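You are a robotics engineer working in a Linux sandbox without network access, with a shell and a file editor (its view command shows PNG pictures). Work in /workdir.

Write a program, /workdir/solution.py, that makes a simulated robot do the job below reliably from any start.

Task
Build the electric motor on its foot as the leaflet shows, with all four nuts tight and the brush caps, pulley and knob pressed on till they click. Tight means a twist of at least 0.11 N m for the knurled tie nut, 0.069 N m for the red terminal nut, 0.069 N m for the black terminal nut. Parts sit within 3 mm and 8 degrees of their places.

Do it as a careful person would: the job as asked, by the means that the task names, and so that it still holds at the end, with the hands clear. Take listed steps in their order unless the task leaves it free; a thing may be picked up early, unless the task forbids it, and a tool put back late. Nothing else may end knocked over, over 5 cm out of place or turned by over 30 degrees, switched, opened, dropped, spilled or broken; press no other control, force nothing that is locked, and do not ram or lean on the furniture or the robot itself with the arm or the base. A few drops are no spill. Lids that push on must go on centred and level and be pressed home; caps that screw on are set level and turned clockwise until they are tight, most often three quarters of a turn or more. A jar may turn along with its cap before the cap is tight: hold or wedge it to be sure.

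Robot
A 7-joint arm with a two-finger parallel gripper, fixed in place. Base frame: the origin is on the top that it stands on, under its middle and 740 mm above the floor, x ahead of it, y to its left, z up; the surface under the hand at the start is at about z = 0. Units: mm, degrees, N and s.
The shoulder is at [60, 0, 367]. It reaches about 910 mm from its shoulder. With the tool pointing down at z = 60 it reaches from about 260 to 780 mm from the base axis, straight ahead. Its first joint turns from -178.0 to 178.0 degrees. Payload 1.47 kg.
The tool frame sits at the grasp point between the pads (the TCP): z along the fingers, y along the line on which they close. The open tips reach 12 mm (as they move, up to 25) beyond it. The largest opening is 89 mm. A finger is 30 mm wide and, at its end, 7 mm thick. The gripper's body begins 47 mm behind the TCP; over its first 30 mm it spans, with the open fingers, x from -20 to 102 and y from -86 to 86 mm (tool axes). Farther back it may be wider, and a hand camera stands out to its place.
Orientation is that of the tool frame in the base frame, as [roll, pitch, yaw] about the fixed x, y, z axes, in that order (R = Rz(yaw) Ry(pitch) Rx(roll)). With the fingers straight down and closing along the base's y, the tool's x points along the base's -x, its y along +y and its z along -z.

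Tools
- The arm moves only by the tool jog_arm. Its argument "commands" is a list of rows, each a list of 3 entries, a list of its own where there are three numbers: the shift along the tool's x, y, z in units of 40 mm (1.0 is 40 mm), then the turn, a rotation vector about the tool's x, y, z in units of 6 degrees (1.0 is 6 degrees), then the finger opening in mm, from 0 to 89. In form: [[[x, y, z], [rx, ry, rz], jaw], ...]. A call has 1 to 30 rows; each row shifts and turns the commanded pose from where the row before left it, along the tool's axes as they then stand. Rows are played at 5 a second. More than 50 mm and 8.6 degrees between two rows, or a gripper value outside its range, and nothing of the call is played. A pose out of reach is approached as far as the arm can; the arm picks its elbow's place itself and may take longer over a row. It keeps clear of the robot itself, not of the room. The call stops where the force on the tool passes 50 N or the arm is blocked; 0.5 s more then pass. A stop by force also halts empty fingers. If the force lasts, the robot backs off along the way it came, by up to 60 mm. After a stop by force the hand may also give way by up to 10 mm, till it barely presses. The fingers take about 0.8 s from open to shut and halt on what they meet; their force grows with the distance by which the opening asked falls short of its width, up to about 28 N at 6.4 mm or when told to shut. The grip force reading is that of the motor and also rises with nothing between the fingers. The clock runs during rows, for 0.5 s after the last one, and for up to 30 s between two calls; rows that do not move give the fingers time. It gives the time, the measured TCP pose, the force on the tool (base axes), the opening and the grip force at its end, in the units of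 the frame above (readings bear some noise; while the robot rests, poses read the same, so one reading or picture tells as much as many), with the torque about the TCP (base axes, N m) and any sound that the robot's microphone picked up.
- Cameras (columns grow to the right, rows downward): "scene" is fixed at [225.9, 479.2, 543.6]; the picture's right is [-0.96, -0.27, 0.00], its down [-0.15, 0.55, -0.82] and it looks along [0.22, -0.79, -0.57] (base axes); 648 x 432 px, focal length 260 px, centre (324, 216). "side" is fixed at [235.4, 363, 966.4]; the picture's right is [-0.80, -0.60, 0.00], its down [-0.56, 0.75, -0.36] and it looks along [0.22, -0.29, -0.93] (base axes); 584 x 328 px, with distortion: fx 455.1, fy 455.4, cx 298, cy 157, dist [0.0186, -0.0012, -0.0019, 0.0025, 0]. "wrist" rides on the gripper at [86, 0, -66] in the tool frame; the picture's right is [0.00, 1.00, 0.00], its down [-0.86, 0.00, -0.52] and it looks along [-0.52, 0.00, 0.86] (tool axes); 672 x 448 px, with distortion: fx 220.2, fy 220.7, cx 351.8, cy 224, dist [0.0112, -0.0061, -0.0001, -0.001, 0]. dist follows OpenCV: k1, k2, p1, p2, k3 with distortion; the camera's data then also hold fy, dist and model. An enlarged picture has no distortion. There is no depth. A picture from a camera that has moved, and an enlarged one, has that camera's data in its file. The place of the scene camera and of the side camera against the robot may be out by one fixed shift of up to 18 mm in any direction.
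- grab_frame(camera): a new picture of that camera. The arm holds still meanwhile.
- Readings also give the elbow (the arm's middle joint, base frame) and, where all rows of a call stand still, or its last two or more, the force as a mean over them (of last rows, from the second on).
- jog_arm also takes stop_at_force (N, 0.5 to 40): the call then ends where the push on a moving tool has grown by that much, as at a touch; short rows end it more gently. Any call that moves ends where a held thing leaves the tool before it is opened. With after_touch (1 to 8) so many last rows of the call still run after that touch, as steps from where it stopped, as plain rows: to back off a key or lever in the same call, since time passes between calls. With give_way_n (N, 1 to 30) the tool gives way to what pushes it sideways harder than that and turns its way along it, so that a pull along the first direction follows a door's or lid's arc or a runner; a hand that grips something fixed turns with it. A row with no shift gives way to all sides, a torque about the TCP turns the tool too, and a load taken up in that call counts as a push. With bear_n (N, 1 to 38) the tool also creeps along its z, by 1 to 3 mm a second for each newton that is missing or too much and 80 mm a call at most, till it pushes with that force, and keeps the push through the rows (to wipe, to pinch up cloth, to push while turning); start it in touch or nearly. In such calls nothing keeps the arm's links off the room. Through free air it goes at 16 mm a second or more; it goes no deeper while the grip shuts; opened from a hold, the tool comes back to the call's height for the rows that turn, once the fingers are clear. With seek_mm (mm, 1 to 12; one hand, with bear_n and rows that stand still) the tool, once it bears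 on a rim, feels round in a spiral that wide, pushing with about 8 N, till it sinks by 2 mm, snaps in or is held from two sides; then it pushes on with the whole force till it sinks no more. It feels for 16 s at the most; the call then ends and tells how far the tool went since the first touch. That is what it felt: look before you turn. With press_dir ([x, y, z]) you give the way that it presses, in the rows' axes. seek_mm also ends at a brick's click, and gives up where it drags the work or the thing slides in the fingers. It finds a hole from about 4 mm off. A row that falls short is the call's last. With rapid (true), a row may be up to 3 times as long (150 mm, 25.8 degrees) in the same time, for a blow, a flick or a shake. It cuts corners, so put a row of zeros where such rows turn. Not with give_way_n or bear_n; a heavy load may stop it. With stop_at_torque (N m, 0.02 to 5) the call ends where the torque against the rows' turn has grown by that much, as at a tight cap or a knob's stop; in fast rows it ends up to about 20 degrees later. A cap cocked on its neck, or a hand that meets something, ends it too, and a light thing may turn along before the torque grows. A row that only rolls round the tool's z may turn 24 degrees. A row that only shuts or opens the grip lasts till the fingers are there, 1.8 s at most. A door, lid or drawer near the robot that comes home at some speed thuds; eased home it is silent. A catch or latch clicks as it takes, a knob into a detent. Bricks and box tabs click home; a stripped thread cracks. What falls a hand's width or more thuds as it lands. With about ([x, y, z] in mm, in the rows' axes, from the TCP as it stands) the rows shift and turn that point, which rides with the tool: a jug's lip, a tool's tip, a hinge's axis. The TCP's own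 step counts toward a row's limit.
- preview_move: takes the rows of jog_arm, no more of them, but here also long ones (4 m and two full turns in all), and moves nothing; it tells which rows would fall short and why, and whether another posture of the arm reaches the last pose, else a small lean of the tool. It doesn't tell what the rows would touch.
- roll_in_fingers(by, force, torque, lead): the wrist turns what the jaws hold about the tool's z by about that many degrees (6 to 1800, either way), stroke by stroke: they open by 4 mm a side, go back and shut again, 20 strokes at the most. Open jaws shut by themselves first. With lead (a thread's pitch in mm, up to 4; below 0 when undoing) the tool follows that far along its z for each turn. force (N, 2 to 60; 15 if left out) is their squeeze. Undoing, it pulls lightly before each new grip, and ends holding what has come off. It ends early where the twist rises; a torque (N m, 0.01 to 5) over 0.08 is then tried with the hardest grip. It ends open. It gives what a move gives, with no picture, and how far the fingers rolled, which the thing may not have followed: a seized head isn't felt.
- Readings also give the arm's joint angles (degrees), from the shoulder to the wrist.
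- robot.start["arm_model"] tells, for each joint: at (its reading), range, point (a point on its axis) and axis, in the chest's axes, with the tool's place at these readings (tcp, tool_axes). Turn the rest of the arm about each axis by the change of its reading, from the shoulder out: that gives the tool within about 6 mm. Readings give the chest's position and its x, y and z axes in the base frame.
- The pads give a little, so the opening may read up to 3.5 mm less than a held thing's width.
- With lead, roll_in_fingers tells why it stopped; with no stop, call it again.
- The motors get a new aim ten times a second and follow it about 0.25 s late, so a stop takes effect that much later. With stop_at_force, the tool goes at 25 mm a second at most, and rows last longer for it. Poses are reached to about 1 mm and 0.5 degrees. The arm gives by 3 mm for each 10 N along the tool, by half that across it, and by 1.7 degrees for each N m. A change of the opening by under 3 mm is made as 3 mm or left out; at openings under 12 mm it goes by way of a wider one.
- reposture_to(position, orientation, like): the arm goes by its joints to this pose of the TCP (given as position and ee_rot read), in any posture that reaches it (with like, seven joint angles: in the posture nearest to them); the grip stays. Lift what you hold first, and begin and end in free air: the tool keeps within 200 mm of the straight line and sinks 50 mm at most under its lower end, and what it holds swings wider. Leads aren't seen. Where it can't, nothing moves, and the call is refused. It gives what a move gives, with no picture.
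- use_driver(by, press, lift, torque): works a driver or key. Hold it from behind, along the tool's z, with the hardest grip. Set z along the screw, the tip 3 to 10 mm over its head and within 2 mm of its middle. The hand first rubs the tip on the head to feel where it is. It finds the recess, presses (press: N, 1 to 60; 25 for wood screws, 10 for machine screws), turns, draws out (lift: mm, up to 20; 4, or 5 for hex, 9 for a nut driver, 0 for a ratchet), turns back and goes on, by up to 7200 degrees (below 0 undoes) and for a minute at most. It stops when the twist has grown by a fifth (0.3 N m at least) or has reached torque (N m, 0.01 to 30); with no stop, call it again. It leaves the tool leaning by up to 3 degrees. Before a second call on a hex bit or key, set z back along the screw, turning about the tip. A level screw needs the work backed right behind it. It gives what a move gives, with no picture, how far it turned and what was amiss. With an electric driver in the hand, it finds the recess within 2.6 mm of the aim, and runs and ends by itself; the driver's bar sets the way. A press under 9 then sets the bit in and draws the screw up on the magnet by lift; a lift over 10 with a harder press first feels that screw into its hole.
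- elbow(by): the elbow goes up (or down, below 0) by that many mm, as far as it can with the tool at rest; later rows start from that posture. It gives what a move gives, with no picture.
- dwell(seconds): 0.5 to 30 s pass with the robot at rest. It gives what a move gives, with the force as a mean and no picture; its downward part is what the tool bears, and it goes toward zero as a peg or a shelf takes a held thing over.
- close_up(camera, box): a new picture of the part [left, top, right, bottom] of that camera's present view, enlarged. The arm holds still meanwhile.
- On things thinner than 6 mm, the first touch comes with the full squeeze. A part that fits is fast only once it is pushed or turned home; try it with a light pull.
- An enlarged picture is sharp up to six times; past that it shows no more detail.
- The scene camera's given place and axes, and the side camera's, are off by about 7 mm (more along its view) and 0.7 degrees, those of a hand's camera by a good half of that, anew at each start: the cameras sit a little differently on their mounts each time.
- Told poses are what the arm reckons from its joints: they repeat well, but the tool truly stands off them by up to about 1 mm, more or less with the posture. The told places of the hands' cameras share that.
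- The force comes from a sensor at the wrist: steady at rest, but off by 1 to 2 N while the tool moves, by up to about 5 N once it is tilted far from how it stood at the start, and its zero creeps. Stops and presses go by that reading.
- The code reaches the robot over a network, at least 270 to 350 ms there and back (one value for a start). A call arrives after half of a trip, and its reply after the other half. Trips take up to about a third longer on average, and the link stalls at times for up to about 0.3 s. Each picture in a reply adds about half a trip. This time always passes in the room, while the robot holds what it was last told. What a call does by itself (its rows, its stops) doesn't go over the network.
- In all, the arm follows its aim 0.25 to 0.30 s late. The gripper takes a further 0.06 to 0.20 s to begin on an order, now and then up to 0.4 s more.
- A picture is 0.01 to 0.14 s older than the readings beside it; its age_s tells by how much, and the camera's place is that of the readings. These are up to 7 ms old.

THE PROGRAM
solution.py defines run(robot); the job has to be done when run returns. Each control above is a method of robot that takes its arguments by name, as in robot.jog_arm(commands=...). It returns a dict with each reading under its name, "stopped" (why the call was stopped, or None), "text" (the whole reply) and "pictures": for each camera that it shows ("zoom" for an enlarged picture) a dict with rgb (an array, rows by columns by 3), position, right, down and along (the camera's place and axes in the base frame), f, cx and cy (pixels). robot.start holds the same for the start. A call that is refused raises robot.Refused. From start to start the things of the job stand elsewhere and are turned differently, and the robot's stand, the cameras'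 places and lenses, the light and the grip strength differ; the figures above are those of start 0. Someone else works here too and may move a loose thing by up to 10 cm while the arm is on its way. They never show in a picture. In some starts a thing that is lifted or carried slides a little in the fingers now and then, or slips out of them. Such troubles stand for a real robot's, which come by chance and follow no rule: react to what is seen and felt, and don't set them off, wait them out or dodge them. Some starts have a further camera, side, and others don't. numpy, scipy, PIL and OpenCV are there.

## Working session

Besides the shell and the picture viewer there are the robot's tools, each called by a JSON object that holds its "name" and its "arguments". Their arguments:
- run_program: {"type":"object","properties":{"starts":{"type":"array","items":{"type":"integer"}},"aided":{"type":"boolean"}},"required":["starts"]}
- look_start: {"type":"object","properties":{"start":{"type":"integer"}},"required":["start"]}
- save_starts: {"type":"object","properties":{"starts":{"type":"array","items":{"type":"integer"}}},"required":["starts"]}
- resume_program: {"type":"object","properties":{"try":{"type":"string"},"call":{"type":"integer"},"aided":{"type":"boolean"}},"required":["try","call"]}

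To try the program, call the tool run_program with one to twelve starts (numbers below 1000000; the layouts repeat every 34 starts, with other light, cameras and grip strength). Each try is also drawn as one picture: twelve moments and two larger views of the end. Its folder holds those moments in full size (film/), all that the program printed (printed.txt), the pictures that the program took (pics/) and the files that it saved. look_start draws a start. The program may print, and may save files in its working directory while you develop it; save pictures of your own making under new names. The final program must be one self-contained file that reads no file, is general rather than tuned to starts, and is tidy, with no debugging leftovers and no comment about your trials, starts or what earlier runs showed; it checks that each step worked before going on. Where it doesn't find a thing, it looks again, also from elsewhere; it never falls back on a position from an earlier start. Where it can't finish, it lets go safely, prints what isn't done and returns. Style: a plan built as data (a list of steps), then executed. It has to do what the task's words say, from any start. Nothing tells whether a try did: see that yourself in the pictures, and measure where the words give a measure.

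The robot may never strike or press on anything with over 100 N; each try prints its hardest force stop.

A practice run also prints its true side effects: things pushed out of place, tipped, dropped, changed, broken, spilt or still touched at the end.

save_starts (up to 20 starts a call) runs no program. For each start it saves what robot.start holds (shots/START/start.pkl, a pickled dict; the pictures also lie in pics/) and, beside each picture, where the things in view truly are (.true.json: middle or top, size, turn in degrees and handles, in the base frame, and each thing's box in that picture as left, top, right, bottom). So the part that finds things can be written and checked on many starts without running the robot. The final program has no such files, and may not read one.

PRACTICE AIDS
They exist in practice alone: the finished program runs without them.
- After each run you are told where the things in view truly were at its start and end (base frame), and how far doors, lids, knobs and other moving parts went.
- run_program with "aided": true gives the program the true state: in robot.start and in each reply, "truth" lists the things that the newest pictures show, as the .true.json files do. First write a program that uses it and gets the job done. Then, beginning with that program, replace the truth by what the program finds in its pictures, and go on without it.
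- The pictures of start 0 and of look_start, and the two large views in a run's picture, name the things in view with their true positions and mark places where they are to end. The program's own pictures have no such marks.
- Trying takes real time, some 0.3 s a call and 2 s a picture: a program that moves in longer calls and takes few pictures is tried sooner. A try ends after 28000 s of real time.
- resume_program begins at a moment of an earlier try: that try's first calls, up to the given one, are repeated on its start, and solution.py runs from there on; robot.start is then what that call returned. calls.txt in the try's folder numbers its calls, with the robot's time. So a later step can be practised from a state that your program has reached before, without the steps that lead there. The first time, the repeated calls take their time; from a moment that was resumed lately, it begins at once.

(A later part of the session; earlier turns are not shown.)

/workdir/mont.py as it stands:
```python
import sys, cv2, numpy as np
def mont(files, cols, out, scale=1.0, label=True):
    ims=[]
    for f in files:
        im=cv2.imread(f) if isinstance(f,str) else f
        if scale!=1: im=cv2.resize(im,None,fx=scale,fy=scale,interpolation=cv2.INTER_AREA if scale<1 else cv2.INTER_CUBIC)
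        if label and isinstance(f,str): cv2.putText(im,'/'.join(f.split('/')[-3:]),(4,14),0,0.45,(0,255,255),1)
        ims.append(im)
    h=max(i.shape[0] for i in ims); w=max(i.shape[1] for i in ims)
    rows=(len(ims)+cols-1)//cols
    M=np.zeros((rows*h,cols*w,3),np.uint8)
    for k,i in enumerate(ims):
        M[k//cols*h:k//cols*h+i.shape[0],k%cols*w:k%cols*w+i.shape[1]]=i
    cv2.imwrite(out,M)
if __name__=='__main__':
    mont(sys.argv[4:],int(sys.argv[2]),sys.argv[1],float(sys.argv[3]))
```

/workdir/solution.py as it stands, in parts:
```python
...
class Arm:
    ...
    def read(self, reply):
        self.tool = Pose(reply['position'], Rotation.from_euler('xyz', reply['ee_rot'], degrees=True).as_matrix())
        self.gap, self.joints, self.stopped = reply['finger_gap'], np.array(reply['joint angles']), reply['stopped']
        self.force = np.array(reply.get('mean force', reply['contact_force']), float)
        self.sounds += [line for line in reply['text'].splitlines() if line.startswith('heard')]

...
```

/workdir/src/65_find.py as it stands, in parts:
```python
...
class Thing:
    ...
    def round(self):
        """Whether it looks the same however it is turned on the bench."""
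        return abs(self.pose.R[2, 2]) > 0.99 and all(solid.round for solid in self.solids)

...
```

{"name": "run_program", "arguments": {"starts": [253,254,255,256,257,292]}}

```text
start 253: the program ran to its end; ended at 2572 s after 1120 calls; force stops 0; side effects: none; picture: runs/072_start253/film.png
truly, at the start (base frame, mm): steel spacer middle [519.0, 154.0, 6.0], turned -50.0 degrees; brass spacer middle [390.0, 115.0, 8.0], turned 84.0 degrees; steel spacer middle [88.0, 285.0, 6.0], turned -104.0 degrees; brass spacer middle [373.0, 150.0, 8.0], turned 149.0 degrees; field core middle [310.0, 316.0, 9.0], turned -76.0 degrees; field coil middle [227.0, 186.0, 22.0], turned 102.0 degrees; motor armature middle [333.0, 207.0, 43.0], turned -122.0 degrees; brush plate middle [658.0, 382.0, 15.0], turned -9.0 degrees; carbon brush middle [320.0, 418.0, 16.0], turned -4.0 degrees; carbon brush middle [358.0, 416.0, 16.0], turned -4.0 degrees; copper switch wheel middle [475.0, 411.0, 6.0], turned -38.0 degrees; knurled tie nut middle [409.0, 200.0, 5.0], turned -168.0 degrees; knurled tie nut middle [462.0, 193.0, 5.0], turned -117.0 degrees; brush cap middle [499.0, 98.0, 8.0], turned -31.0 degrees; brush cap middle [664.0, 306.0, 8.0], turned -160.0 degrees; teal motor pulley middle [415.0, 404.0, 7.0], turned -151.0 degrees
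truly, at the end (base frame, mm): steel spacer middle [458.0, 297.0, 20.0], turned -28.0 degrees; brass spacer middle [542.0, 297.0, 52.0], turned 93.0 degrees; steel spacer middle [543.0, 297.0, 20.0], turned -154.0 degrees; brass spacer middle [458.0, 297.0, 52.0], turned 89.0 degrees; field core middle [500.0, 310.0, 35.0], turned 0.0 degrees; field coil middle [500.0, 338.0, 36.0], turned 180.0 degrees; motor armature middle [500.0, 297.0, 59.0], turned -132.0 degrees; brush plate middle [501.0, 296.0, 65.0], turned 180.0 degrees; copper switch wheel middle [548.0, 245.0, 23.0], turned -109.0 degrees; knurled tie nut middle [542.0, 297.0, 68.0], turned 162.0 degrees; knurled tie nut middle [458.0, 297.0, 68.0], turned -120.0 degrees; brush cap middle [501.0, 283.0, 75.0], turned -67.0 degrees; brush cap middle [501.0, 309.0, 74.0], turned -60.0 degrees; teal motor pulley middle [500.0, 297.0, 99.0], turned -140.0 degrees; cream switch knob middle [548.0, 245.0, 36.0], turned -63.0 degrees; red terminal nut middle [442.0, 245.0, 25.0], turned -17.0 degrees
The tie nut: a move ended early (the held thing left the tool).
The brush cap: it is not where it was.
The brush cap: a move ended early (the held thing left the tool).
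The motor is built.

start 254: the program ran to its end; ended at 2399 s after 986 calls; force stops 0; side effects: none; picture: runs/072_start254/film.png
truly, at the start (base frame, mm): steel spacer middle [598.0, 429.0, 6.0], turned 176.0 degrees; brass spacer middle [549.0, 488.0, 8.0], turned 95.0 degrees; steel spacer middle [379.0, 150.0, 6.0], turned 115.0 degrees; brass spacer middle [586.0, 322.0, 8.0], turned -145.0 degrees; field core middle [334.0, 325.0, 9.0], turned -10.0 degrees; field coil middle [519.0, 411.0, 22.0], turned 108.0 degrees; motor armature middle [850.0, 231.0, 43.0], turned -116.0 degrees; brush plate middle [379.0, 7.0, 15.0], turned -106.0 degrees; copper switch wheel middle [513.0, 43.0, 6.0], turned -12.0 degrees; knurled tie nut middle [201.0, 222.0, 5.0], turned -132.0 degrees; knurled tie nut middle [563.0, 271.0, 5.0], turned -45.0 degrees; brush cap middle [230.0, 23.0, 8.0], turned 81.0 degrees; brush cap middle [301.0, 56.0, 8.0], turned -101.0 degrees; teal motor pulley middle [640.0, 120.0, 7.0], turned 142.0 degrees; cream switch knob middle [683.0, 420.0, 7.0], turned -172.0 degrees; red terminal nut middle [454.0, -186.0, 6.0], turned -55.0 degrees
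truly, at the end (base frame, mm): steel spacer middle [463.0, 113.0, 20.0], turned 156.0 degrees; brass spacer middle [463.0, 114.0, 52.0], turned 65.0 degrees; steel spacer middle [523.0, 173.0, 20.0], turned 164.0 degrees; brass spacer middle [523.0, 173.0, 52.0], turned -155.0 degrees; field core middle [502.0, 135.0, 35.0], turned -135.0 degrees; field coil middle [522.0, 115.0, 36.0], turned 45.0 degrees; motor armature middle [493.0, 143.0, 59.0], turned -96.0 degrees; brush plate middle [493.0, 143.0, 65.0], turned 45.0 degrees; copper switch wheel middle [423.0, 146.0, 23.0], turned 49.0 degrees; knurled tie nut middle [463.0, 114.0, 68.0], turned -178.0 degrees; knurled tie nut middle [523.0, 173.0, 68.0], turned -63.0 degrees; brush cap middle [484.0, 153.0, 74.0], turned 31.0 degrees; brush cap middle [502.0, 134.0, 74.0], turned -151.0 degrees; teal motor pulley middle [493.0, 143.0, 99.0], turned 141.0 degrees; cream switch knob middle [422.0, 146.0, 36.0], turned -174.0 degrees; red terminal nut middle [497.0, 221.0, 25.0], turned -126.0 degrees
The red nut: it is not where it was.
The motor is built.

start 255: the program ran to its end; ended at 2435 s after 949 calls; force stops 0; side effects: none; picture: runs/072_start255/film.png
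truly, at the start (base frame, mm): steel spacer middle [539.0, 413.0, 6.0], turned -66.0 degrees; brass spacer middle [642.0, 115.0, 8.0], turned 91.0 degrees; steel spacer middle [490.0, 31.0, 6.0], turned -16.0 degrees; brass spacer middle [666.0, 387.0, 8.0], turned -157.0 degrees; field core middle [631.0, 244.0, 9.0], turned -158.0 degrees; field coil middle [521.0, 279.0, 22.0], turned 132.0 degrees; motor armature middle [796.0, 285.0, 43.0], turned 142.0 degrees; brush plate middle [321.0, 43.0, 15.0], turned -109.0 degrees; carbon brush middle [742.0, 214.0, 16.0], turned -114.0 degrees; carbon brush middle [727.0, 179.0, 16.0], turned -114.0 degrees; copper switch wheel middle [195.0, 32.0, 6.0], turned 66.0 degrees; knurled tie nut middle [393.0, -92.0, 5.0], turned -83.0 degrees; knurled tie nut middle [548.0, 23.0, 5.0], turned -180.0 degrees; brush cap middle [383.0, 355.0, 8.0], turned 109.0 degrees; brush cap middle [467.0, -28.0, 8.0], turned 40.0 degrees; teal motor pulley middle [380.0, -172.0, 7.0], turned 31.0 degrees
truly, at the end (base frame, mm): steel spacer middle [463.0, 114.0, 20.0], turned -96.0 degrees; brass spacer middle [523.0, 173.0, 52.0], turned 101.0 degrees; steel spacer middle [523.0, 173.0, 20.0], turned 84.0 degrees; brass spacer middle [463.0, 114.0, 52.0], turned -177.0 degrees; field core middle [502.0, 134.0, 35.0], turned -135.0 degrees; field coil middle [522.0, 114.0, 36.0], turned 45.0 degrees; motor armature middle [493.0, 143.0, 59.0], turned 133.0 degrees; brush plate middle [493.0, 144.0, 65.0], turned -135.0 degrees; carbon brush middle [483.0, 153.0, 68.0], turned -144.0 degrees; carbon brush middle [502.0, 134.0, 68.0], turned 11.0 degrees; copper switch wheel middle [422.0, 146.0, 23.0], turned 98.0 degrees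; knurled tie nut middle [463.0, 114.0, 68.0], turned -73.0 degrees; knurled tie nut middle [523.0, 173.0, 68.0], turned 176.0 degrees; brush cap middle [484.0, 153.0, 74.0], turned 30.0 degrees; brush cap middle [502.0, 134.0, 74.0], turned 11.0 degrees; teal motor pulley middle [493.0, 143.0, 99.0], turned 70.0 degrees
The switch wheel: a move ended early (the held thing left the tool).
The motor is built.

start 256: the program ran to its end; ended at 2500 s after 1031 calls; force stops 0; side effects: none; picture: runs/072_start256/film.png
truly, at the start (base frame, mm): steel spacer middle [426.0, 388.0, 6.0], turned -178.0 degrees; brass spacer middle [296.0, 436.0, 8.0], turned 43.0 degrees; steel spacer middle [269.0, 169.0, 6.0], turned 62.0 degrees; brass spacer middle [528.0, 137.0, 8.0], turned 38.0 degrees; field core middle [285.0, 283.0, 9.0], turned 85.0 degrees; field coil middle [372.0, 349.0, 22.0], turned 83.0 degrees; motor armature middle [184.0, 267.0, 43.0], turned 22.0 degrees; brush plate middle [652.0, 391.0, 15.0], turned 16.0 degrees; carbon brush middle [292.0, 380.0, 16.0], turned 2.0 degrees; copper switch wheel middle [645.0, 232.0, 6.0], turned 170.0 degrees; knurled tie nut middle [593.0, 68.0, 5.0], turned 95.0 degrees; knurled tie nut middle [484.0, 135.0, 5.0], turned -103.0 degrees; brush cap middle [774.0, 243.0, 8.0], turned -120.0 degrees; brush cap middle [531.0, 92.0, 8.0], turned -117.0 degrees; teal motor pulley middle [701.0, 189.0, 7.0], turned 20.0 degrees; cream switch knob middle [136.0, 480.0, 7.0], turned 83.0 degrees
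truly, at the end (base frame, mm): steel spacer middle [458.0, 297.0, 20.0], turned 141.0 degrees; brass spacer middle [542.0, 296.0, 52.0], turned -8.0 degrees; steel spacer middle [542.0, 297.0, 20.0], turned 52.0 degrees; brass spacer middle [458.0, 296.0, 52.0], turned 145.0 degrees; field core middle [500.0, 310.0, 35.0], turned 0.0 degrees; field coil middle [500.0, 338.0, 36.0], turned -180.0 degrees; motor armature middle [500.0, 297.0, 59.0], turned -18.0 degrees; brush plate middle [500.0, 297.0, 65.0], turned 0.0 degrees; copper switch wheel middle [548.0, 244.0, 23.0], turned 119.0 degrees; knurled tie nut middle [542.0, 297.0, 68.0], turned 98.0 degrees; knurled tie nut middle [458.0, 297.0, 68.0], turned -101.0 degrees; brush cap middle [500.0, 284.0, 74.0], turned -52.0 degrees; brush cap middle [500.0, 310.0, 74.0], turned -49.0 degrees; teal motor pulley middle [500.0, 297.0, 99.0], turned 30.0 degrees; cream switch knob middle [548.0, 245.0, 36.0], turned 24.0 degrees; red terminal nut middle [442.0, 245.0, 25.0], turned -83.0 degrees
The brass spacer: a move ended early (the held thing left the tool).
The motor is built.

start 257: the program ran to its end; ended at 2264 s after 914 calls; force stops 0; side effects: none; picture: runs/072_start257/film.png
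truly, at the start (base frame, mm): steel spacer middle [347.0, 408.0, 6.0], turned -141.0 degrees; brass spacer middle [347.0, 171.0, 8.0], turned 115.0 degrees; steel spacer middle [484.0, 216.0, 6.0], turned 59.0 degrees; brass spacer middle [241.0, 352.0, 8.0], turned 150.0 degrees; field core middle [99.0, 274.0, 9.0], turned 101.0 degrees; field coil middle [277.0, 215.0, 22.0], turned -137.0 degrees; motor armature middle [404.0, 317.0, 43.0], turned -103.0 degrees; brush plate middle [614.0, 428.0, 15.0], turned 6.0 degrees; carbon brush middle [308.0, 282.0, 16.0], turned 34.0 degrees; carbon brush middle [339.0, 303.0, 16.0], turned 34.0 degrees; copper switch wheel middle [660.0, 262.0, 6.0], turned -22.0 degrees; knurled tie nut middle [572.0, 175.0, 5.0], turned 116.0 degrees; knurled tie nut middle [599.0, 236.0, 5.0], turned 115.0 degrees; brush cap middle [506.0, 392.0, 8.0], turned 47.0 degrees; brush cap middle [719.0, 435.0, 8.0], turned -89.0 degrees; teal motor pulley middle [729.0, 328.0, 7.0], turned 40.0 degrees
truly, at the end (base frame, mm): steel spacer middle [542.0, 297.0, 20.0], turned -161.0 degrees; brass spacer middle [458.0, 297.0, 52.0], turned 125.0 degrees; steel spacer middle [458.0, 297.0, 20.0], turned -2.0 degrees; brass spacer middle [542.0, 296.0, 52.0], turned 159.0 degrees; field core middle [500.0, 310.0, 35.0], turned 0.0 degrees; field coil middle [500.0, 338.0, 36.0], turned -180.0 degrees; motor armature middle [500.0, 297.0, 59.0], turned -113.0 degrees; brush plate middle [500.0, 297.0, 65.0], turned 0.0 degrees; copper switch wheel middle [548.0, 245.0, 23.0], turned -71.0 degrees; knurled tie nut middle [542.0, 297.0, 68.0], turned 109.0 degrees; knurled tie nut middle [458.0, 297.0, 68.0], turned 136.0 degrees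; brush cap middle [500.0, 310.0, 74.0], turned 57.0 degrees; brush cap middle [500.0, 284.0, 74.0], turned -31.0 degrees; teal motor pulley middle [500.0, 297.0, 99.0], turned 40.0 degrees; cream switch knob middle [548.0, 245.0, 36.0], turned -25.0 degrees; red terminal nut middle [442.0, 245.0, 25.0], turned -153.0 degrees
The motor is built.

start 292: the program ran to its end; ended at 2660 s after 1078 calls; force stops 0; side effects: none; picture: runs/072_start292/film.png
truly, at the start (base frame, mm): steel spacer middle [3.0, 475.0, 6.0], turned 75.0 degrees; brass spacer middle [200.0, 167.0, 8.0], turned -76.0 degrees; steel spacer middle [314.0, 223.0, 6.0], turned -33.0 degrees; brass spacer middle [454.0, 171.0, 8.0], turned 57.0 degrees; field core middle [224.0, 307.0, 9.0], turned -160.0 degrees; field coil middle [60.0, 253.0, 22.0], turned -100.0 degrees; motor armature middle [340.0, 419.0, 18.0], turned -2.0 degrees; brush plate middle [544.0, 228.0, 15.0], turned 37.0 degrees; copper switch wheel middle [314.0, 423.0, 6.0], turned 86.0 degrees; knurled tie nut middle [429.0, 76.0, 5.0], turned 160.0 degrees; knurled tie nut middle [538.0, 50.0, 5.0], turned -166.0 degrees; brush cap middle [650.0, 377.0, 8.0], turned 35.0 degrees; brush cap middle [651.0, 435.0, 8.0], turned -26.0 degrees; teal motor pulley middle [323.0, 160.0, 7.0], turned -171.0 degrees; cream switch knob middle [245.0, 163.0, 7.0], turned 34.0 degrees; red terminal nut middle [416.0, 161.0, 6.0], turned -94.0 degrees
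truly, at the end (base frame, mm): steel spacer middle [442.0, 297.0, 20.0], turned 16.0 degrees; brass spacer middle [442.0, 296.0, 52.0], turned -57.0 degrees; steel spacer middle [358.0, 297.0, 20.0], turned -24.0 degrees; brass spacer middle [358.0, 297.0, 52.0], turned 76.0 degrees; field core middle [400.0, 310.0, 35.0], turned 0.0 degrees; field coil middle [400.0, 338.0, 36.0], turned 180.0 degrees; motor armature middle [400.0, 297.0, 59.0], turned 39.0 degrees; brush plate middle [400.0, 296.0, 65.0], turned 0.0 degrees; copper switch wheel middle [448.0, 245.0, 23.0], turned 116.0 degrees; knurled tie nut middle [358.0, 297.0, 68.0], turned -179.0 degrees; knurled tie nut middle [442.0, 297.0, 68.0], turned -155.0 degrees; brush cap middle [400.0, 309.0, 74.0], turned 95.0 degrees; brush cap middle [400.0, 283.0, 75.0], turned 24.0 degrees; teal motor pulley middle [400.0, 297.0, 99.0], turned -161.0 degrees; cream switch knob middle [448.0, 245.0, 36.0], turned 14.0 degrees; red terminal nut middle [342.0, 245.0, 25.0], turned -31.0 degrees
The armature: the fingers met something.
The armature: the way is blocked.
The armature: the way is blocked.
The motor is built.
```

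```bash
cd /workdir; cat runs/072_start292/printed.txt; python3 - <<'E'
import json,glob,numpy as np
fs=sorted(glob.glob('runs/072_start292/pics/*_zoom.json'),key=lambda f:int(f.split('/')[-1].split('_')[0]))
for f in fs:
    n=int(f.split('/')[-1].split('_')[0]); d=json.load(open(f))
    if 270<n<470: print(n,np.round(d['position']),np.round(d['along'],2),round(d['f']))
E
grep -E "TROUBLE|EXAMINE|grip |STEP" runs/067_start224/trace.txt | grep -i -A8 "STEP 6" | cut -c1-200
```

```text
The armature: the fingers met something.
The armature: the way is blocked.
The armature: the way is blocked.
The motor is built.
273 [-86. 458. 156.] [ 0.51 -0.   -0.86] 724
278 [-86. 458. 121.] [ 0.52 -0.   -0.85] 643
283 [401. 425. 175.] [-0.   -0.52 -0.86] 541
288 [400. 425. 170.] [ 0.   -0.52 -0.86] 725
293 [257. 430. 158.] [ 0.5  -0.12 -0.86] 566
297 [389. 482. 158.] [-0.29 -0.43 -0.86] 565
301 [391. 340. 159.] [-0.3   0.42 -0.86] 568
306 [344. 507. 168.] [-0.01 -0.19 -0.98] 571
310 [347. 507. 126.] [-0.01 -0.19 -0.98] 464
315 [ -8. 546. 148.] [ 0.14 -0.14 -0.98] 405
325 [-20. 448. 157.] [ 0.49  0.18 -0.85] 562
329 [ 61. 564. 159.] [-0.   -0.52 -0.86] 568
333 [142. 447. 157.] [-0.48  0.18 -0.86] 565
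338 [-38. 578.  94.] [ 0.61 -0.61 -0.51] 550
346 [  6. 484. 398.] [ 0.06 -0.51 -0.86] 667
350 [  8. 595. 397.] [ 0.05 -0.51 -0.86] 668
354 [173. 594. 397.] [-0.09 -0.51 -0.86] 667
359 [175. 483. 396.] [-0.12 -0.5  -0.86] 667
363 [-19. 448. 158.] [ 0.49  0.17 -0.86] 566
367 [ 62. 564. 158.] [ 0.   -0.52 -0.86] 566
371 [144. 447. 159.] [-0.48  0.18 -0.86] 567
376 [ 60. 480. 180.] [ 0.05 -0.05 -1.  ] 556
382 [ 59. 480. 137.] [ 0.05 -0.05 -1.  ] 438
394 [176. 445.  59.] [-0.96  0.26 -0.07] 383
403 [-21. 447. 208.] [ 0.49  0.18 -0.85] 665
407 [ 61. 563. 209.] [ 0.   -0.52 -0.86] 668
411 [142. 448. 209.] [-0.48  0.17 -0.86] 668
416 [ 69. 563. 188.] [-0.04 -0.52 -0.86] 609
420 [ 69. 562. 143.] [-0.04 -0.52 -0.86] 513
425 [466. 353. 198.] [-0.39 -0.33 -0.86] 448
431 [467. 353. 204.] [-0.4  -0.33 -0.85] 609
436 [615. 280. 131.] [-0.41 -0.31 -0.86] 429
443 [613. 281.  96.] [-0.41 -0.31 -0.86] 361
448 [487. 297. 210.] [-0.51  0.   -0.86] 321
459 [487. 297. 182.] [-0.52  0.   -0.86] 429
463 [515.  93. 128.] [-0.51 -0.09 -0.85] 1311
467 [515.  91.  93.] [-0.51 -0.09 -0.85] 1250
#245 t464 STEP 6 armature sounds 
#257 t483   EXAMINE armature True o033 views 3 clarity 0.59 at [-62.03  79.36  17.92] lean 90.0 was [-62.83  79.55  17.92] 90.0 paint 0.8
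#257 t483   grip armature at [-62.  79.  18.] tilt 90 lean 110 world 20 twist 30 margin 12 touch 20.25 play 14 PARK [-317.  157.   18.] tilt 90 fall 0.0
#289 t548   EXAMINE armature True o039 views 3 clarity 0.63 at [-317.37  158.16   17.92] lean 90.0 was [-317.03  156.98   17.92] 90.0 paint 0.84
#289 t548   grip armature at [-317.  158.   18.] tilt 90 lean 62 world 28 twist 42 margin 6 touch 29.5 play 14
#311 t594 STEP 7 brush plate sounds 
#311 t594   grip brush plate at [144. -69.   9.] tilt 0 lean 0 world 0 twist 12 margin 12 touch 3.25 play 14
#334 t642 STEP 8 tie nut sounds 
#334 t642   grip tie nut at [  29. -221.    0.] tilt 0 lean 0 world 0 twist -2 margin 12 touch 8.0 play 14
```

```bash
cd /workdir && sed -n 326,400p runs/072_start292/calls.txt | tr '\n' ';'; cd runs/072_start292/pics && python3 /workdir/mont.py /workdir/v/m292.png 3 0.55 315_zoom.png 329_zoom.png 338_zoom.png 367_zoom.png 376_zoom.png 394_zoom.png
```

```text
326 637.6 s close_up;327 642.0 s jog_arm;328 644.1 s reposture_to;329 645.6 s jog_arm;330 645.9 s close_up;331 647.7 s jog_arm;332 651.2 s jog_arm;333 653.2 s jog_arm;334 654.5 s jog_arm;335 656.2 s jog_arm;336 656.6 s close_up;337 658.3 s jog_arm;338 660.5 s jog_arm;339 662.6 s jog_arm;340 666.0 s jog_arm;341 668.0 s jog_arm;342 670.1 s jog_arm;343 671.8 s jog_arm;344 673.2 s jog_arm;345 677.0 s reposture_to;346 679.3 s jog_arm;347 679.6 s close_up;348 682.5 s jog_arm;349 684.6 s jog_arm;350 685.9 s jog_arm;351 687.8 s jog_arm;352 690.4 s jog_arm;353 692.5 s jog_arm;354 696.5 s reposture_to;355 698.0 s jog_arm;356 698.3 s close_up;357 699.8 s jog_arm;358 703.0 s reposture_to;359 704.4 s jog_arm;360 704.7 s close_up;361 706.2 s jog_arm;362 709.4 s reposture_to;363 710.7 s jog_arm;364 711.0 s close_up;365 714.1 s jog_arm;366 717.2 s reposture_to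;367 718.7 s jog_arm;368 719.1 s close_up;369 720.9 s jog_arm;370 724.4 s jog_arm;371 726.0 s jog_arm;372 726.4 s close_up;373 728.1 s jog_arm;374 730.1 s jog_arm;375 732.3 s reposture_to;376 733.8 s jog_arm;377 734.1 s close_up;378 736.5 s jog_arm;379 738.0 s jog_arm;380 743.9 s jog_arm;381 745.8 s jog_arm;382 747.8 s jog_arm;383 748.2 s close_up;384 751.3 s jog_arm;385 753.5 s reposture_to;386 756.5 s jog_arm;387 756.8 s close_up;388 758.6 s jog_arm;389 761.5 s jog_arm;390 763.0 s jog_arm;391 764.5 s jog_arm;392 766.0 s jog_arm;393 767.7 s jog_arm;394 768.1 s close_up;395 769.8 s jog_arm;396 772.0 s jog_arm;397 774.1 s reposture_to;398 775.4 s jog_arm;399 775.7 s close_up;400 778.3 s jog_arm;
```

View /workdir/v/m292.png

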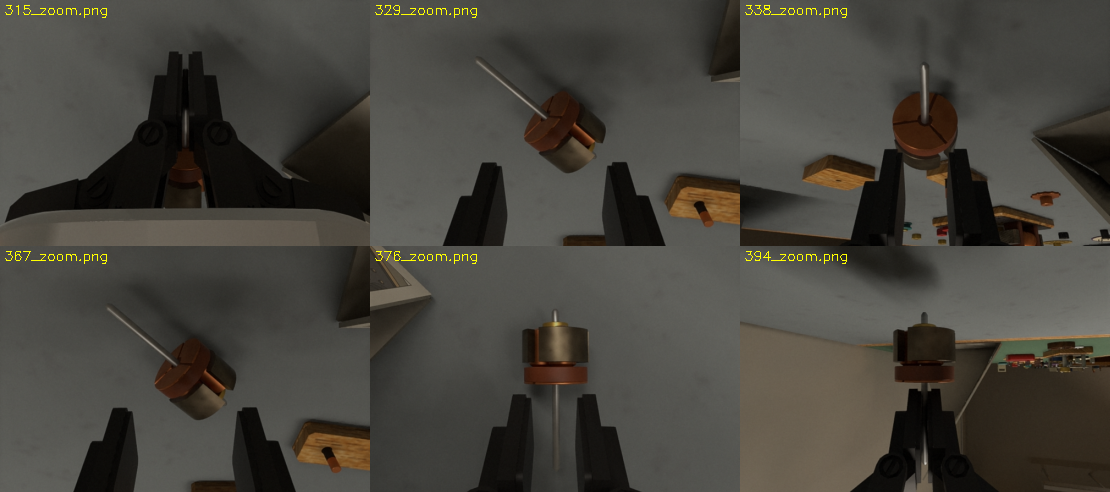

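{"name": "run_program", "arguments": {"starts": [259,260,261,262,263,264]}}

```text
start 259: the program ran to its end; ended at 2676 s after 1152 calls; force stops 0; side effects: none; picture: runs/073_start259/film.png
truly, at the start (base frame, mm): steel spacer middle [567.0, 83.0, 6.0], turned -136.0 degrees; brass spacer middle [431.0, 179.0, 8.0], turned 149.0 degrees; steel spacer middle [304.0, 274.0, 6.0], turned -93.0 degrees; brass spacer middle [546.0, 419.0, 8.0], turned -78.0 degrees; field core middle [322.0, 174.0, 9.0], turned -98.0 degrees; field coil middle [284.0, 355.0, 22.0], turned -91.0 degrees; motor armature middle [344.0, 52.0, 43.0], turned 8.0 degrees; brush plate middle [669.0, 287.0, 15.0], turned 22.0 degrees; carbon brush middle [263.0, 433.0, 16.0], turned -18.0 degrees; carbon brush middle [299.0, 422.0, 16.0], turned -18.0 degrees; copper switch wheel middle [498.0, 440.0, 6.0], turned 169.0 degrees; knurled tie nut middle [617.0, 438.0, 5.0], turned -173.0 degrees; knurled tie nut middle [688.0, 376.0, 5.0], turned 170.0 degrees; brush cap middle [423.0, 217.0, 8.0], turned 146.0 degrees; brush cap middle [513.0, 211.0, 8.0], turned 30.0 degrees; teal motor pulley middle [496.0, 157.0, 7.0], turned -32.0 degrees
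truly, at the end (base frame, mm): steel spacer middle [493.0, 297.0, 20.0], turned -116.0 degrees; brass spacer middle [408.0, 296.0, 52.0], turned 108.0 degrees; steel spacer middle [408.0, 297.0, 20.0], turned -104.0 degrees; brass spacer middle [492.0, 296.0, 52.0], turned -119.0 degrees; field core middle [450.0, 310.0, 35.0], turned 0.0 degrees; field coil middle [450.0, 338.0, 36.0], turned 0.0 degrees; motor armature middle [450.0, 297.0, 59.0], turned 35.0 degrees; brush plate middle [450.0, 296.0, 65.0], turned 0.0 degrees; copper switch wheel middle [498.0, 245.0, 23.0], turned 99.0 degrees; knurled tie nut middle [408.0, 297.0, 68.0], turned 160.0 degrees; knurled tie nut middle [492.0, 297.0, 68.0], turned 129.0 degrees; brush cap middle [451.0, 309.0, 75.0], turned 146.0 degrees; brush cap middle [450.0, 283.0, 74.0], turned 15.0 degrees; teal motor pulley middle [450.0, 297.0, 99.0], turned -12.0 degrees; cream switch knob middle [498.0, 245.0, 36.0], turned 62.0 degrees; red terminal nut middle [392.0, 245.0, 25.0], turned 135.0 degrees
The field coil: it is not where it was.
The black nut: a move ended early (the held thing left the tool).
The black nut: it cannot be turned up.
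The motor is built.

start 260: the program ran to its end; ended at 2255 s after 930 calls; force stops 0; side effects: none; picture: runs/073_start260/film.png
truly, at the start (base frame, mm): steel spacer middle [321.0, 426.0, 6.0], turned 24.0 degrees; brass spacer middle [354.0, 377.0, 8.0], turned 19.0 degrees; steel spacer middle [345.0, 344.0, 6.0], turned 175.0 degrees; brass spacer middle [383.0, 205.0, 8.0], turned 126.0 degrees; field core middle [389.0, 106.0, 9.0], turned 95.0 degrees; field coil middle [226.0, 102.0, 22.0], turned -35.0 degrees; motor armature middle [258.0, 194.0, 43.0], turned -12.0 degrees; brush plate middle [553.0, 393.0, 15.0], turned -12.0 degrees; carbon brush middle [272.0, 300.0, 16.0], turned -28.0 degrees; carbon brush middle [305.0, 283.0, 16.0], turned -28.0 degrees; copper switch wheel middle [740.0, 462.0, 6.0], turned 134.0 degrees; knurled tie nut middle [718.0, 292.0, 5.0], turned 85.0 degrees; knurled tie nut middle [406.0, 435.0, 5.0], turned -47.0 degrees; brush cap middle [275.0, 345.0, 8.0], turned 5.0 degrees; brush cap middle [692.0, 438.0, 8.0], turned 34.0 degrees; teal motor pulley middle [605.0, 63.0, 7.0], turned -132.0 degrees
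truly, at the end (base frame, mm): steel spacer middle [493.0, 297.0, 20.0], turned 15.0 degrees; brass spacer middle [493.0, 297.0, 52.0], turned -71.0 degrees; steel spacer middle [408.0, 297.0, 20.0], turned -176.0 degrees; brass spacer middle [408.0, 296.0, 52.0], turned 96.0 degrees; field core middle [450.0, 310.0, 35.0], turned 0.0 degrees; field coil middle [451.0, 338.0, 36.0], turned 0.0 degrees; motor armature middle [450.0, 297.0, 59.0], turned -12.0 degrees; brush plate middle [450.0, 296.0, 65.0], turned 0.0 degrees; copper switch wheel middle [498.0, 245.0, 23.0], turned 144.0 degrees; knurled tie nut middle [492.0, 297.0, 68.0], turned 76.0 degrees; knurled tie nut middle [408.0, 297.0, 68.0], turned -63.0 degrees; brush cap middle [450.0, 310.0, 75.0], turned 15.0 degrees; brush cap middle [450.0, 283.0, 74.0], turned -86.0 degrees; teal motor pulley middle [450.0, 297.0, 99.0], turned -105.0 degrees; cream switch knob middle [498.0, 245.0, 36.0], turned 114.0 degrees; red terminal nut middle [392.0, 245.0, 25.0], turned -173.0 degrees
The motor is built.

start 261: the program ran to its end; ended at 2300 s after 951 calls; force stops 0; side effects: none; picture: runs/073_start261/film.png
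truly, at the start (base frame, mm): steel spacer middle [520.0, 157.0, 6.0], turned -7.0 degrees; brass spacer middle [172.0, 110.0, 8.0], turned -147.0 degrees; steel spacer middle [294.0, 210.0, 6.0], turned -84.0 degrees; brass spacer middle [476.0, 352.0, 8.0], turned 28.0 degrees; field core middle [203.0, 244.0, 9.0], turned 133.0 degrees; field coil middle [296.0, 46.0, 22.0], turned 174.0 degrees; motor armature middle [65.0, 384.0, 43.0], turned 83.0 degrees; brush plate middle [559.0, 293.0, 15.0], turned -10.0 degrees; carbon brush middle [219.0, 373.0, 16.0], turned -24.0 degrees; carbon brush middle [254.0, 358.0, 16.0], turned -24.0 degrees; copper switch wheel middle [644.0, 19.0, 6.0], turned 76.0 degrees; knurled tie nut middle [657.0, 322.0, 5.0], turned 132.0 degrees; knurled tie nut middle [415.0, 142.0, 5.0], turned -84.0 degrees; brush cap middle [648.0, 416.0, 8.0], turned -93.0 degrees; brush cap middle [531.0, 369.0, 8.0], turned -15.0 degrees; teal motor pulley middle [671.0, 170.0, 7.0], turned -144.0 degrees
truly, at the end (base frame, mm): steel spacer middle [443.0, 247.0, 20.0], turned 3.0 degrees; brass spacer middle [442.0, 246.0, 52.0], turned -127.0 degrees; steel spacer middle [358.0, 247.0, 20.0], turned -44.0 degrees; brass spacer middle [358.0, 247.0, 52.0], turned 28.0 degrees; field core middle [400.0, 260.0, 35.0], turned 1.0 degrees; field coil middle [400.0, 288.0, 36.0], turned 180.0 degrees; motor armature middle [400.0, 247.0, 59.0], turned 33.0 degrees; brush plate middle [400.0, 246.0, 65.0], turned 0.0 degrees; copper switch wheel middle [448.0, 195.0, 23.0], turned 46.0 degrees; knurled tie nut middle [442.0, 247.0, 68.0], turned 113.0 degrees; knurled tie nut middle [358.0, 247.0, 68.0], turned -136.0 degrees; brush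 cap middle [400.0, 233.0, 74.0], turned -43.0 degrees; brush cap middle [400.0, 259.0, 74.0], turned 35.0 degrees; teal motor pulley middle [400.0, 247.0, 99.0], turned -123.0 degrees; cream switch knob middle [448.0, 195.0, 36.0], turned 116.0 degrees; red terminal nut middle [342.0, 195.0, 25.0], turned -18.0 degrees
The field core: it is not where it was.
The motor is built.

start 262: the program ran to its end; ended at 2272 s after 912 calls; force stops 0; side effects: none; picture: runs/073_start262/film.png
truly, at the start (base frame, mm): steel spacer middle [229.0, 88.0, 6.0], turned 26.0 degrees; brass spacer middle [215.0, 468.0, 8.0], turned 0.0 degrees; steel spacer middle [318.0, 406.0, 6.0], turned 167.0 degrees; brass spacer middle [411.0, 468.0, 8.0], turned -73.0 degrees; field core middle [233.0, 335.0, 9.0], turned -1.0 degrees; field coil middle [259.0, 197.0, 22.0], turned -118.0 degrees; motor armature middle [378.0, 196.0, 43.0], turned 14.0 degrees; brush plate middle [678.0, 257.0, 15.0], turned 13.0 degrees; copper switch wheel middle [574.0, 119.0, 6.0], turned -22.0 degrees; knurled tie nut middle [434.0, 213.0, 5.0], turned -120.0 degrees; knurled tie nut middle [630.0, 415.0, 5.0], turned -156.0 degrees; brush cap middle [478.0, 462.0, 8.0], turned -97.0 degrees; brush cap middle [469.0, 409.0, 8.0], turned 95.0 degrees; teal motor pulley middle [337.0, 257.0, 7.0], turned -12.0 degrees; cream switch knob middle [118.0, 397.0, 7.0], turned 151.0 degrees; red terminal nut middle [509.0, 376.0, 6.0], turned 46.0 degrees
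truly, at the end (base frame, mm): steel spacer middle [493.0, 297.0, 20.0], turned 25.0 degrees; brass spacer middle [492.0, 296.0, 52.0], turned -80.0 degrees; steel spacer middle [408.0, 296.0, 20.0], turned -152.0 degrees; brass spacer middle [408.0, 297.0, 52.0], turned 17.0 degrees; field core middle [450.0, 310.0, 35.0], turned 0.0 degrees; field coil middle [451.0, 338.0, 36.0], turned 0.0 degrees; motor armature middle [450.0, 297.0, 59.0], turned 24.0 degrees; brush plate middle [450.0, 296.0, 65.0], turned -180.0 degrees; copper switch wheel middle [499.0, 245.0, 23.0], turned -62.0 degrees; knurled tie nut middle [408.0, 297.0, 68.0], turned -20.0 degrees; knurled tie nut middle [492.0, 297.0, 68.0], turned 174.0 degrees; brush cap middle [450.0, 283.0, 74.0], turned 43.0 degrees; brush cap middle [450.0, 309.0, 74.0], turned 134.0 degrees; teal motor pulley middle [450.0, 297.0, 99.0], turned 48.0 degrees; cream switch knob middle [498.0, 245.0, 36.0], turned 91.0 degrees; red terminal nut middle [392.0, 245.0, 25.0], turned 28.0 degrees
The motor is built.

start 263: the program ran to its end; ended at 2816 s after 1182 calls; force stops 0; side effects: none; picture: runs/073_start263/film.png
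truly, at the start (base frame, mm): steel spacer middle [525.0, 251.0, 6.0], turned 6.0 degrees; brass spacer middle [837.0, 173.0, 8.0], turned 124.0 degrees; steel spacer middle [376.0, 244.0, 6.0], turned 17.0 degrees; brass spacer middle [487.0, 399.0, 8.0], turned -84.0 degrees; field core middle [615.0, 99.0, 9.0], turned 125.0 degrees; field coil middle [586.0, 413.0, 22.0], turned -80.0 degrees; motor armature middle [449.0, 240.0, 43.0], turned 78.0 degrees; brush plate middle [518.0, 11.0, 15.0], turned -145.0 degrees; copper switch wheel middle [353.0, -98.0, 6.0], turned -124.0 degrees; knurled tie nut middle [494.0, 302.0, 5.0], turned 110.0 degrees; knurled tie nut middle [447.0, 356.0, 5.0], turned 159.0 degrees; brush cap middle [316.0, 246.0, 8.0], turned -125.0 degrees; brush cap middle [283.0, 215.0, 8.0], turned 111.0 degrees; teal motor pulley middle [389.0, 198.0, 7.0], turned 54.0 degrees; cream switch knob middle [660.0, 278.0, 7.0], turned -17.0 degrees; red terminal nut middle [329.0, 106.0, 6.0], turned 124.0 degrees
truly, at the end (base frame, mm): steel spacer middle [522.0, 173.0, 20.0], turned -13.0 degrees; brass spacer middle [463.0, 114.0, 52.0], turned 124.0 degrees; steel spacer middle [464.0, 114.0, 20.0], turned 6.0 degrees; brass spacer middle [522.0, 173.0, 52.0], turned -98.0 degrees; field core middle [502.0, 134.0, 35.0], turned -135.0 degrees; field coil middle [522.0, 114.0, 36.0], turned -135.0 degrees; motor armature middle [493.0, 144.0, 59.0], turned 55.0 degrees; brush plate middle [493.0, 144.0, 65.0], turned -135.0 degrees; copper switch wheel middle [423.0, 146.0, 23.0], turned -94.0 degrees; knurled tie nut middle [523.0, 173.0, 68.0], turned 96.0 degrees; knurled tie nut middle [463.0, 114.0, 68.0], turned 109.0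 degrees; brush cap middle [502.0, 135.0, 74.0], turned 155.0 degrees; brush cap middle [484.0, 153.0, 74.0], turned 30.0 degrees; teal motor pulley middle [493.0, 144.0, 99.0], turned 114.0 degrees; cream switch knob middle [422.0, 146.0, 36.0], turned -37.0 degrees; red terminal nut middle [497.0, 221.0, 25.0], turned 178.0 degrees
The brass spacer: a move ended early (the held thing left the tool).
The brush plate: it does not go on.
The brush plate: it does not go on.
The brush plate: a move ended early (the held thing left the tool).
The motor is built.

start 264: the program ran to its end; ended at 2450 s after 969 calls; force stops 0; side effects: none; picture: runs/073_start264/film.png
truly, at the start (base frame, mm): steel spacer middle [591.0, 181.0, 6.0], turned 0.0 degrees; brass spacer middle [679.0, 225.0, 8.0], turned -85.0 degrees; steel spacer middle [490.0, -66.0, 6.0], turned -164.0 degrees; brass spacer middle [533.0, 224.0, 8.0], turned -123.0 degrees; field core middle [392.0, 176.0, 9.0], turned 8.0 degrees; field coil middle [579.0, 281.0, 22.0], turned 49.0 degrees; motor armature middle [844.0, 227.0, 43.0], turned 66.0 degrees; brush plate middle [307.0, -44.0, 15.0], turned -147.0 degrees; copper switch wheel middle [403.0, -228.0, 6.0], turned -57.0 degrees; knurled tie nut middle [336.0, 54.0, 5.0], turned 2.0 degrees; knurled tie nut middle [389.0, -105.0, 5.0], turned -68.0 degrees; brush cap middle [353.0, -180.0, 8.0], turned -59.0 degrees; brush cap middle [457.0, 252.0, 8.0], turned -71.0 degrees; teal motor pulley middle [456.0, -40.0, 7.0], turned 28.0 degrees; cream switch knob middle [658.0, 443.0, 7.0], turned 149.0 degrees; red terminal nut middle [225.0, 8.0, 6.0], turned 101.0 degrees
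truly, at the end (base frame, mm): steel spacer middle [464.0, 43.0, 20.0], turned -10.0 degrees; brass spacer middle [463.0, 43.0, 52.0], turned -86.0 degrees; steel spacer middle [523.0, 102.0, 20.0], turned -144.0 degrees; brass spacer middle [522.0, 103.0, 52.0], turned -133.0 degrees; field core middle [502.0, 64.0, 35.0], turned -135.0 degrees; field coil middle [522.0, 44.0, 36.0], turned 45.0 degrees; motor armature middle [493.0, 73.0, 59.0], turned 67.0 degrees; brush plate middle [493.0, 73.0, 65.0], turned -135.0 degrees; copper switch wheel middle [423.0, 76.0, 23.0], turned -7.0 degrees; knurled tie nut middle [523.0, 102.0, 68.0], turned -18.0 degrees; knurled tie nut middle [463.0, 43.0, 68.0], turned -72.0 degrees; brush cap middle [484.0, 82.0, 74.0], turned -70.0 degrees; brush cap middle [502.0, 64.0, 74.0], turned -140.0 degrees; teal motor pulley middle [493.0, 73.0, 99.0], turned -12.0 degrees; cream switch knob middle [422.0, 76.0, 36.0], turned 143.0 degrees; red terminal nut middle [497.0, 151.0, 25.0], turned -174.0 degrees
The brass spacer: it is not where it was.
The field coil: it does not go on.
The motor is built.
```

```bash
cd /workdir; md5sum solution.py solution_069.py; python3 - <<'E'
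import json,glob,numpy as np,cv2
def pics(run):
    return sorted(glob.glob(f'runs/{run}/pics/*_zoom.json'),key=lambda f:int(f.split('/')[-1].split('_')[0]))
def showing(run,P,maxd=190,r=110):
    out=[]
    for f in pics(run):
        d=json.load(open(f)); p=np.array(P,float)-d['position']; z=p@d['along']
        if not 0<z<maxd: continue
        u=d['cx']+d['f']*(p@d['right'])/z; v=d['cy']+d['f']*(p@d['down'])/z
        if abs(u-336)<r and abs(v-224)<r*.7: out.append(f.replace('.json','.png'))
    return out
a=showing('073_start259',[436,245,25],r=60); print([x[-13:] for x in a])
def tile(f,t):
    im=cv2.imread(f); im=np.clip((im/255.)**.7*255,0,255).astype('uint8'); im=cv2.resize(im,(396,264)); cv2.putText(im,t+' '+f.split('/')[-1][:4],(4,16),0,.5,(0,255,255),1); return im
b1=showing('071_start248',[502,64,70],r=45); b2=showing('071_start248',[484,82,70],r=45); print([x[-13:] for x in b1],[x[-13:] for x in b2])
last=[f.replace('.json','.png') for f in pics('073_start259')][-1]
row1=[tile(f,'259') for f in a[-2:]+[last]]
row2=[tile(f,'248') for f in sorted(set(b1+b2),key=lambda f:int(f.split('/')[-1].split('_')[0]))]
print(len(row2))
rows=row1+row2[:6]
while len(rows)%3: rows.append(rows[0]*0)
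cv2.imwrite('v/final_check.png',np.vstack([np.hstack(rows[i:i+3]) for i in range(0,len(rows),3)]))
E
cat runs/069_start23?/printed.txt runs/07[0-3]_start*/printed.txt | sed 's/^The [a-z ]*: //; s/stopped in row [0-9]*: //' | sort | uniq -c; grep -l "left the tool" runs/069_start*/printed.txt runs/07[0-3]_start*/printed.txt | wc -l
awk 'length>120' solution.py | wc -l; grep -nE "open\(|pickle|truth|\.save|imwrite|import os" solution.py; python3 -m pyflakes solution.py 2>&1 | head -3
```

```text
80bd4e93cff4d007c49f60928b4b8cee  solution.py
80bd4e93cff4d007c49f60928b4b8cee  solution_069.py
['/917_zoom.png', '1058_zoom.png']
['/444_zoom.png', '/467_zoom.png', '/814_zoom.png', '/818_zoom.png', '/823_zoom.png', '/868_zoom.png', '/877_zoom.png'] ['/291_zoom.png', '/436_zoom.png', '/844_zoom.png', '/899_zoom.png', '/909_zoom.png']
12
     34 The motor is built.
     13 a move ended early (the held thing left the tool).
      1 it cannot be turned up.
      3 it does not go on.
     14 it is not where it was.
      1 the fingers did not close on it.
      1 the fingers met something.
      2 the way is blocked.
7
0
python3.13: No module named pyflakes
```

View /workdir/v/final_check.png

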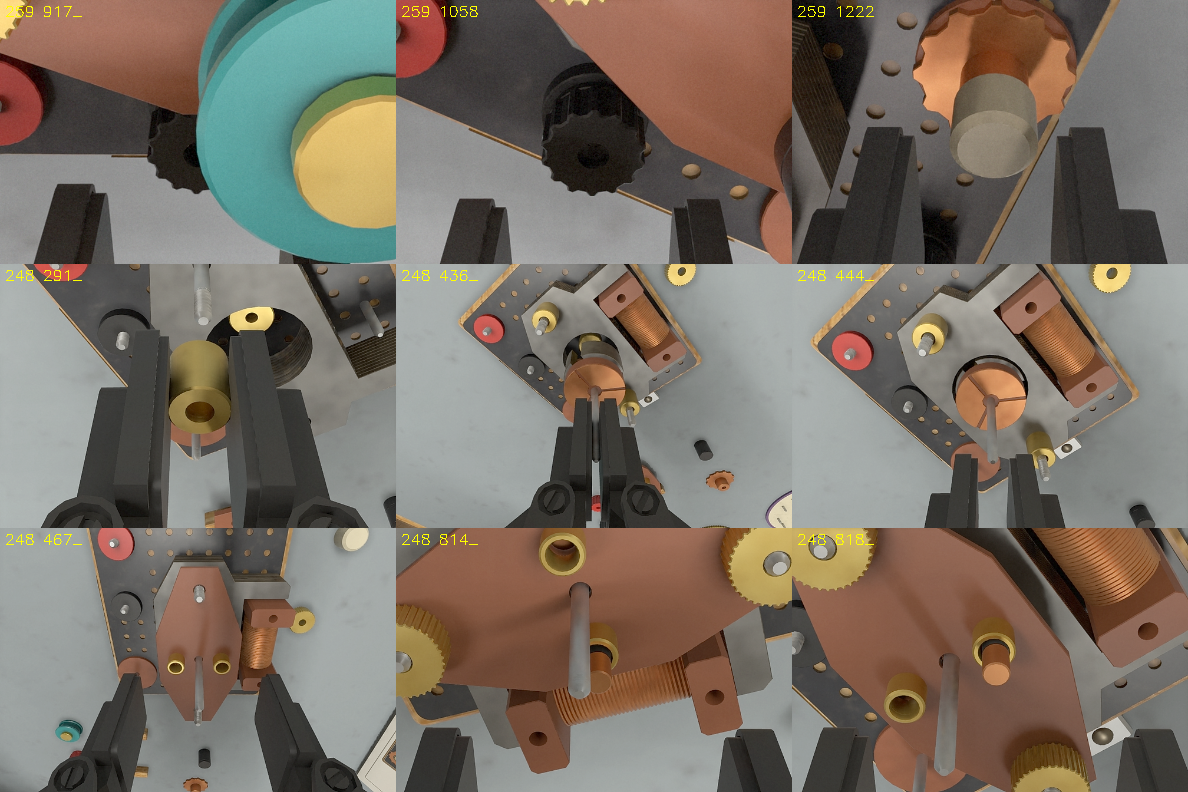

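```bash
cd /workdir/runs/071_start248/pics && python3 /workdir/mont.py /workdir/v/b2.png 2 0.5 844_zoom.png 909_zoom.png; cd /workdir; python3 -c "import ast;ast.parse(open('solution.py').read());print('ok')"; md5sum solution.py
```

```text
ok
80bd4e93cff4d007c49f60928b4b8cee  solution.py
```

View /workdir/v/b2.png

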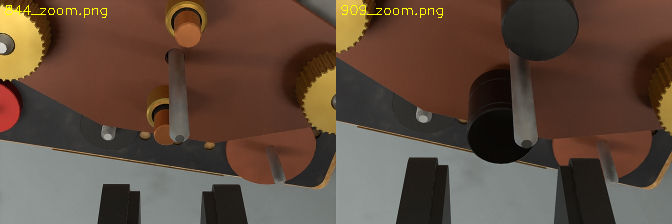

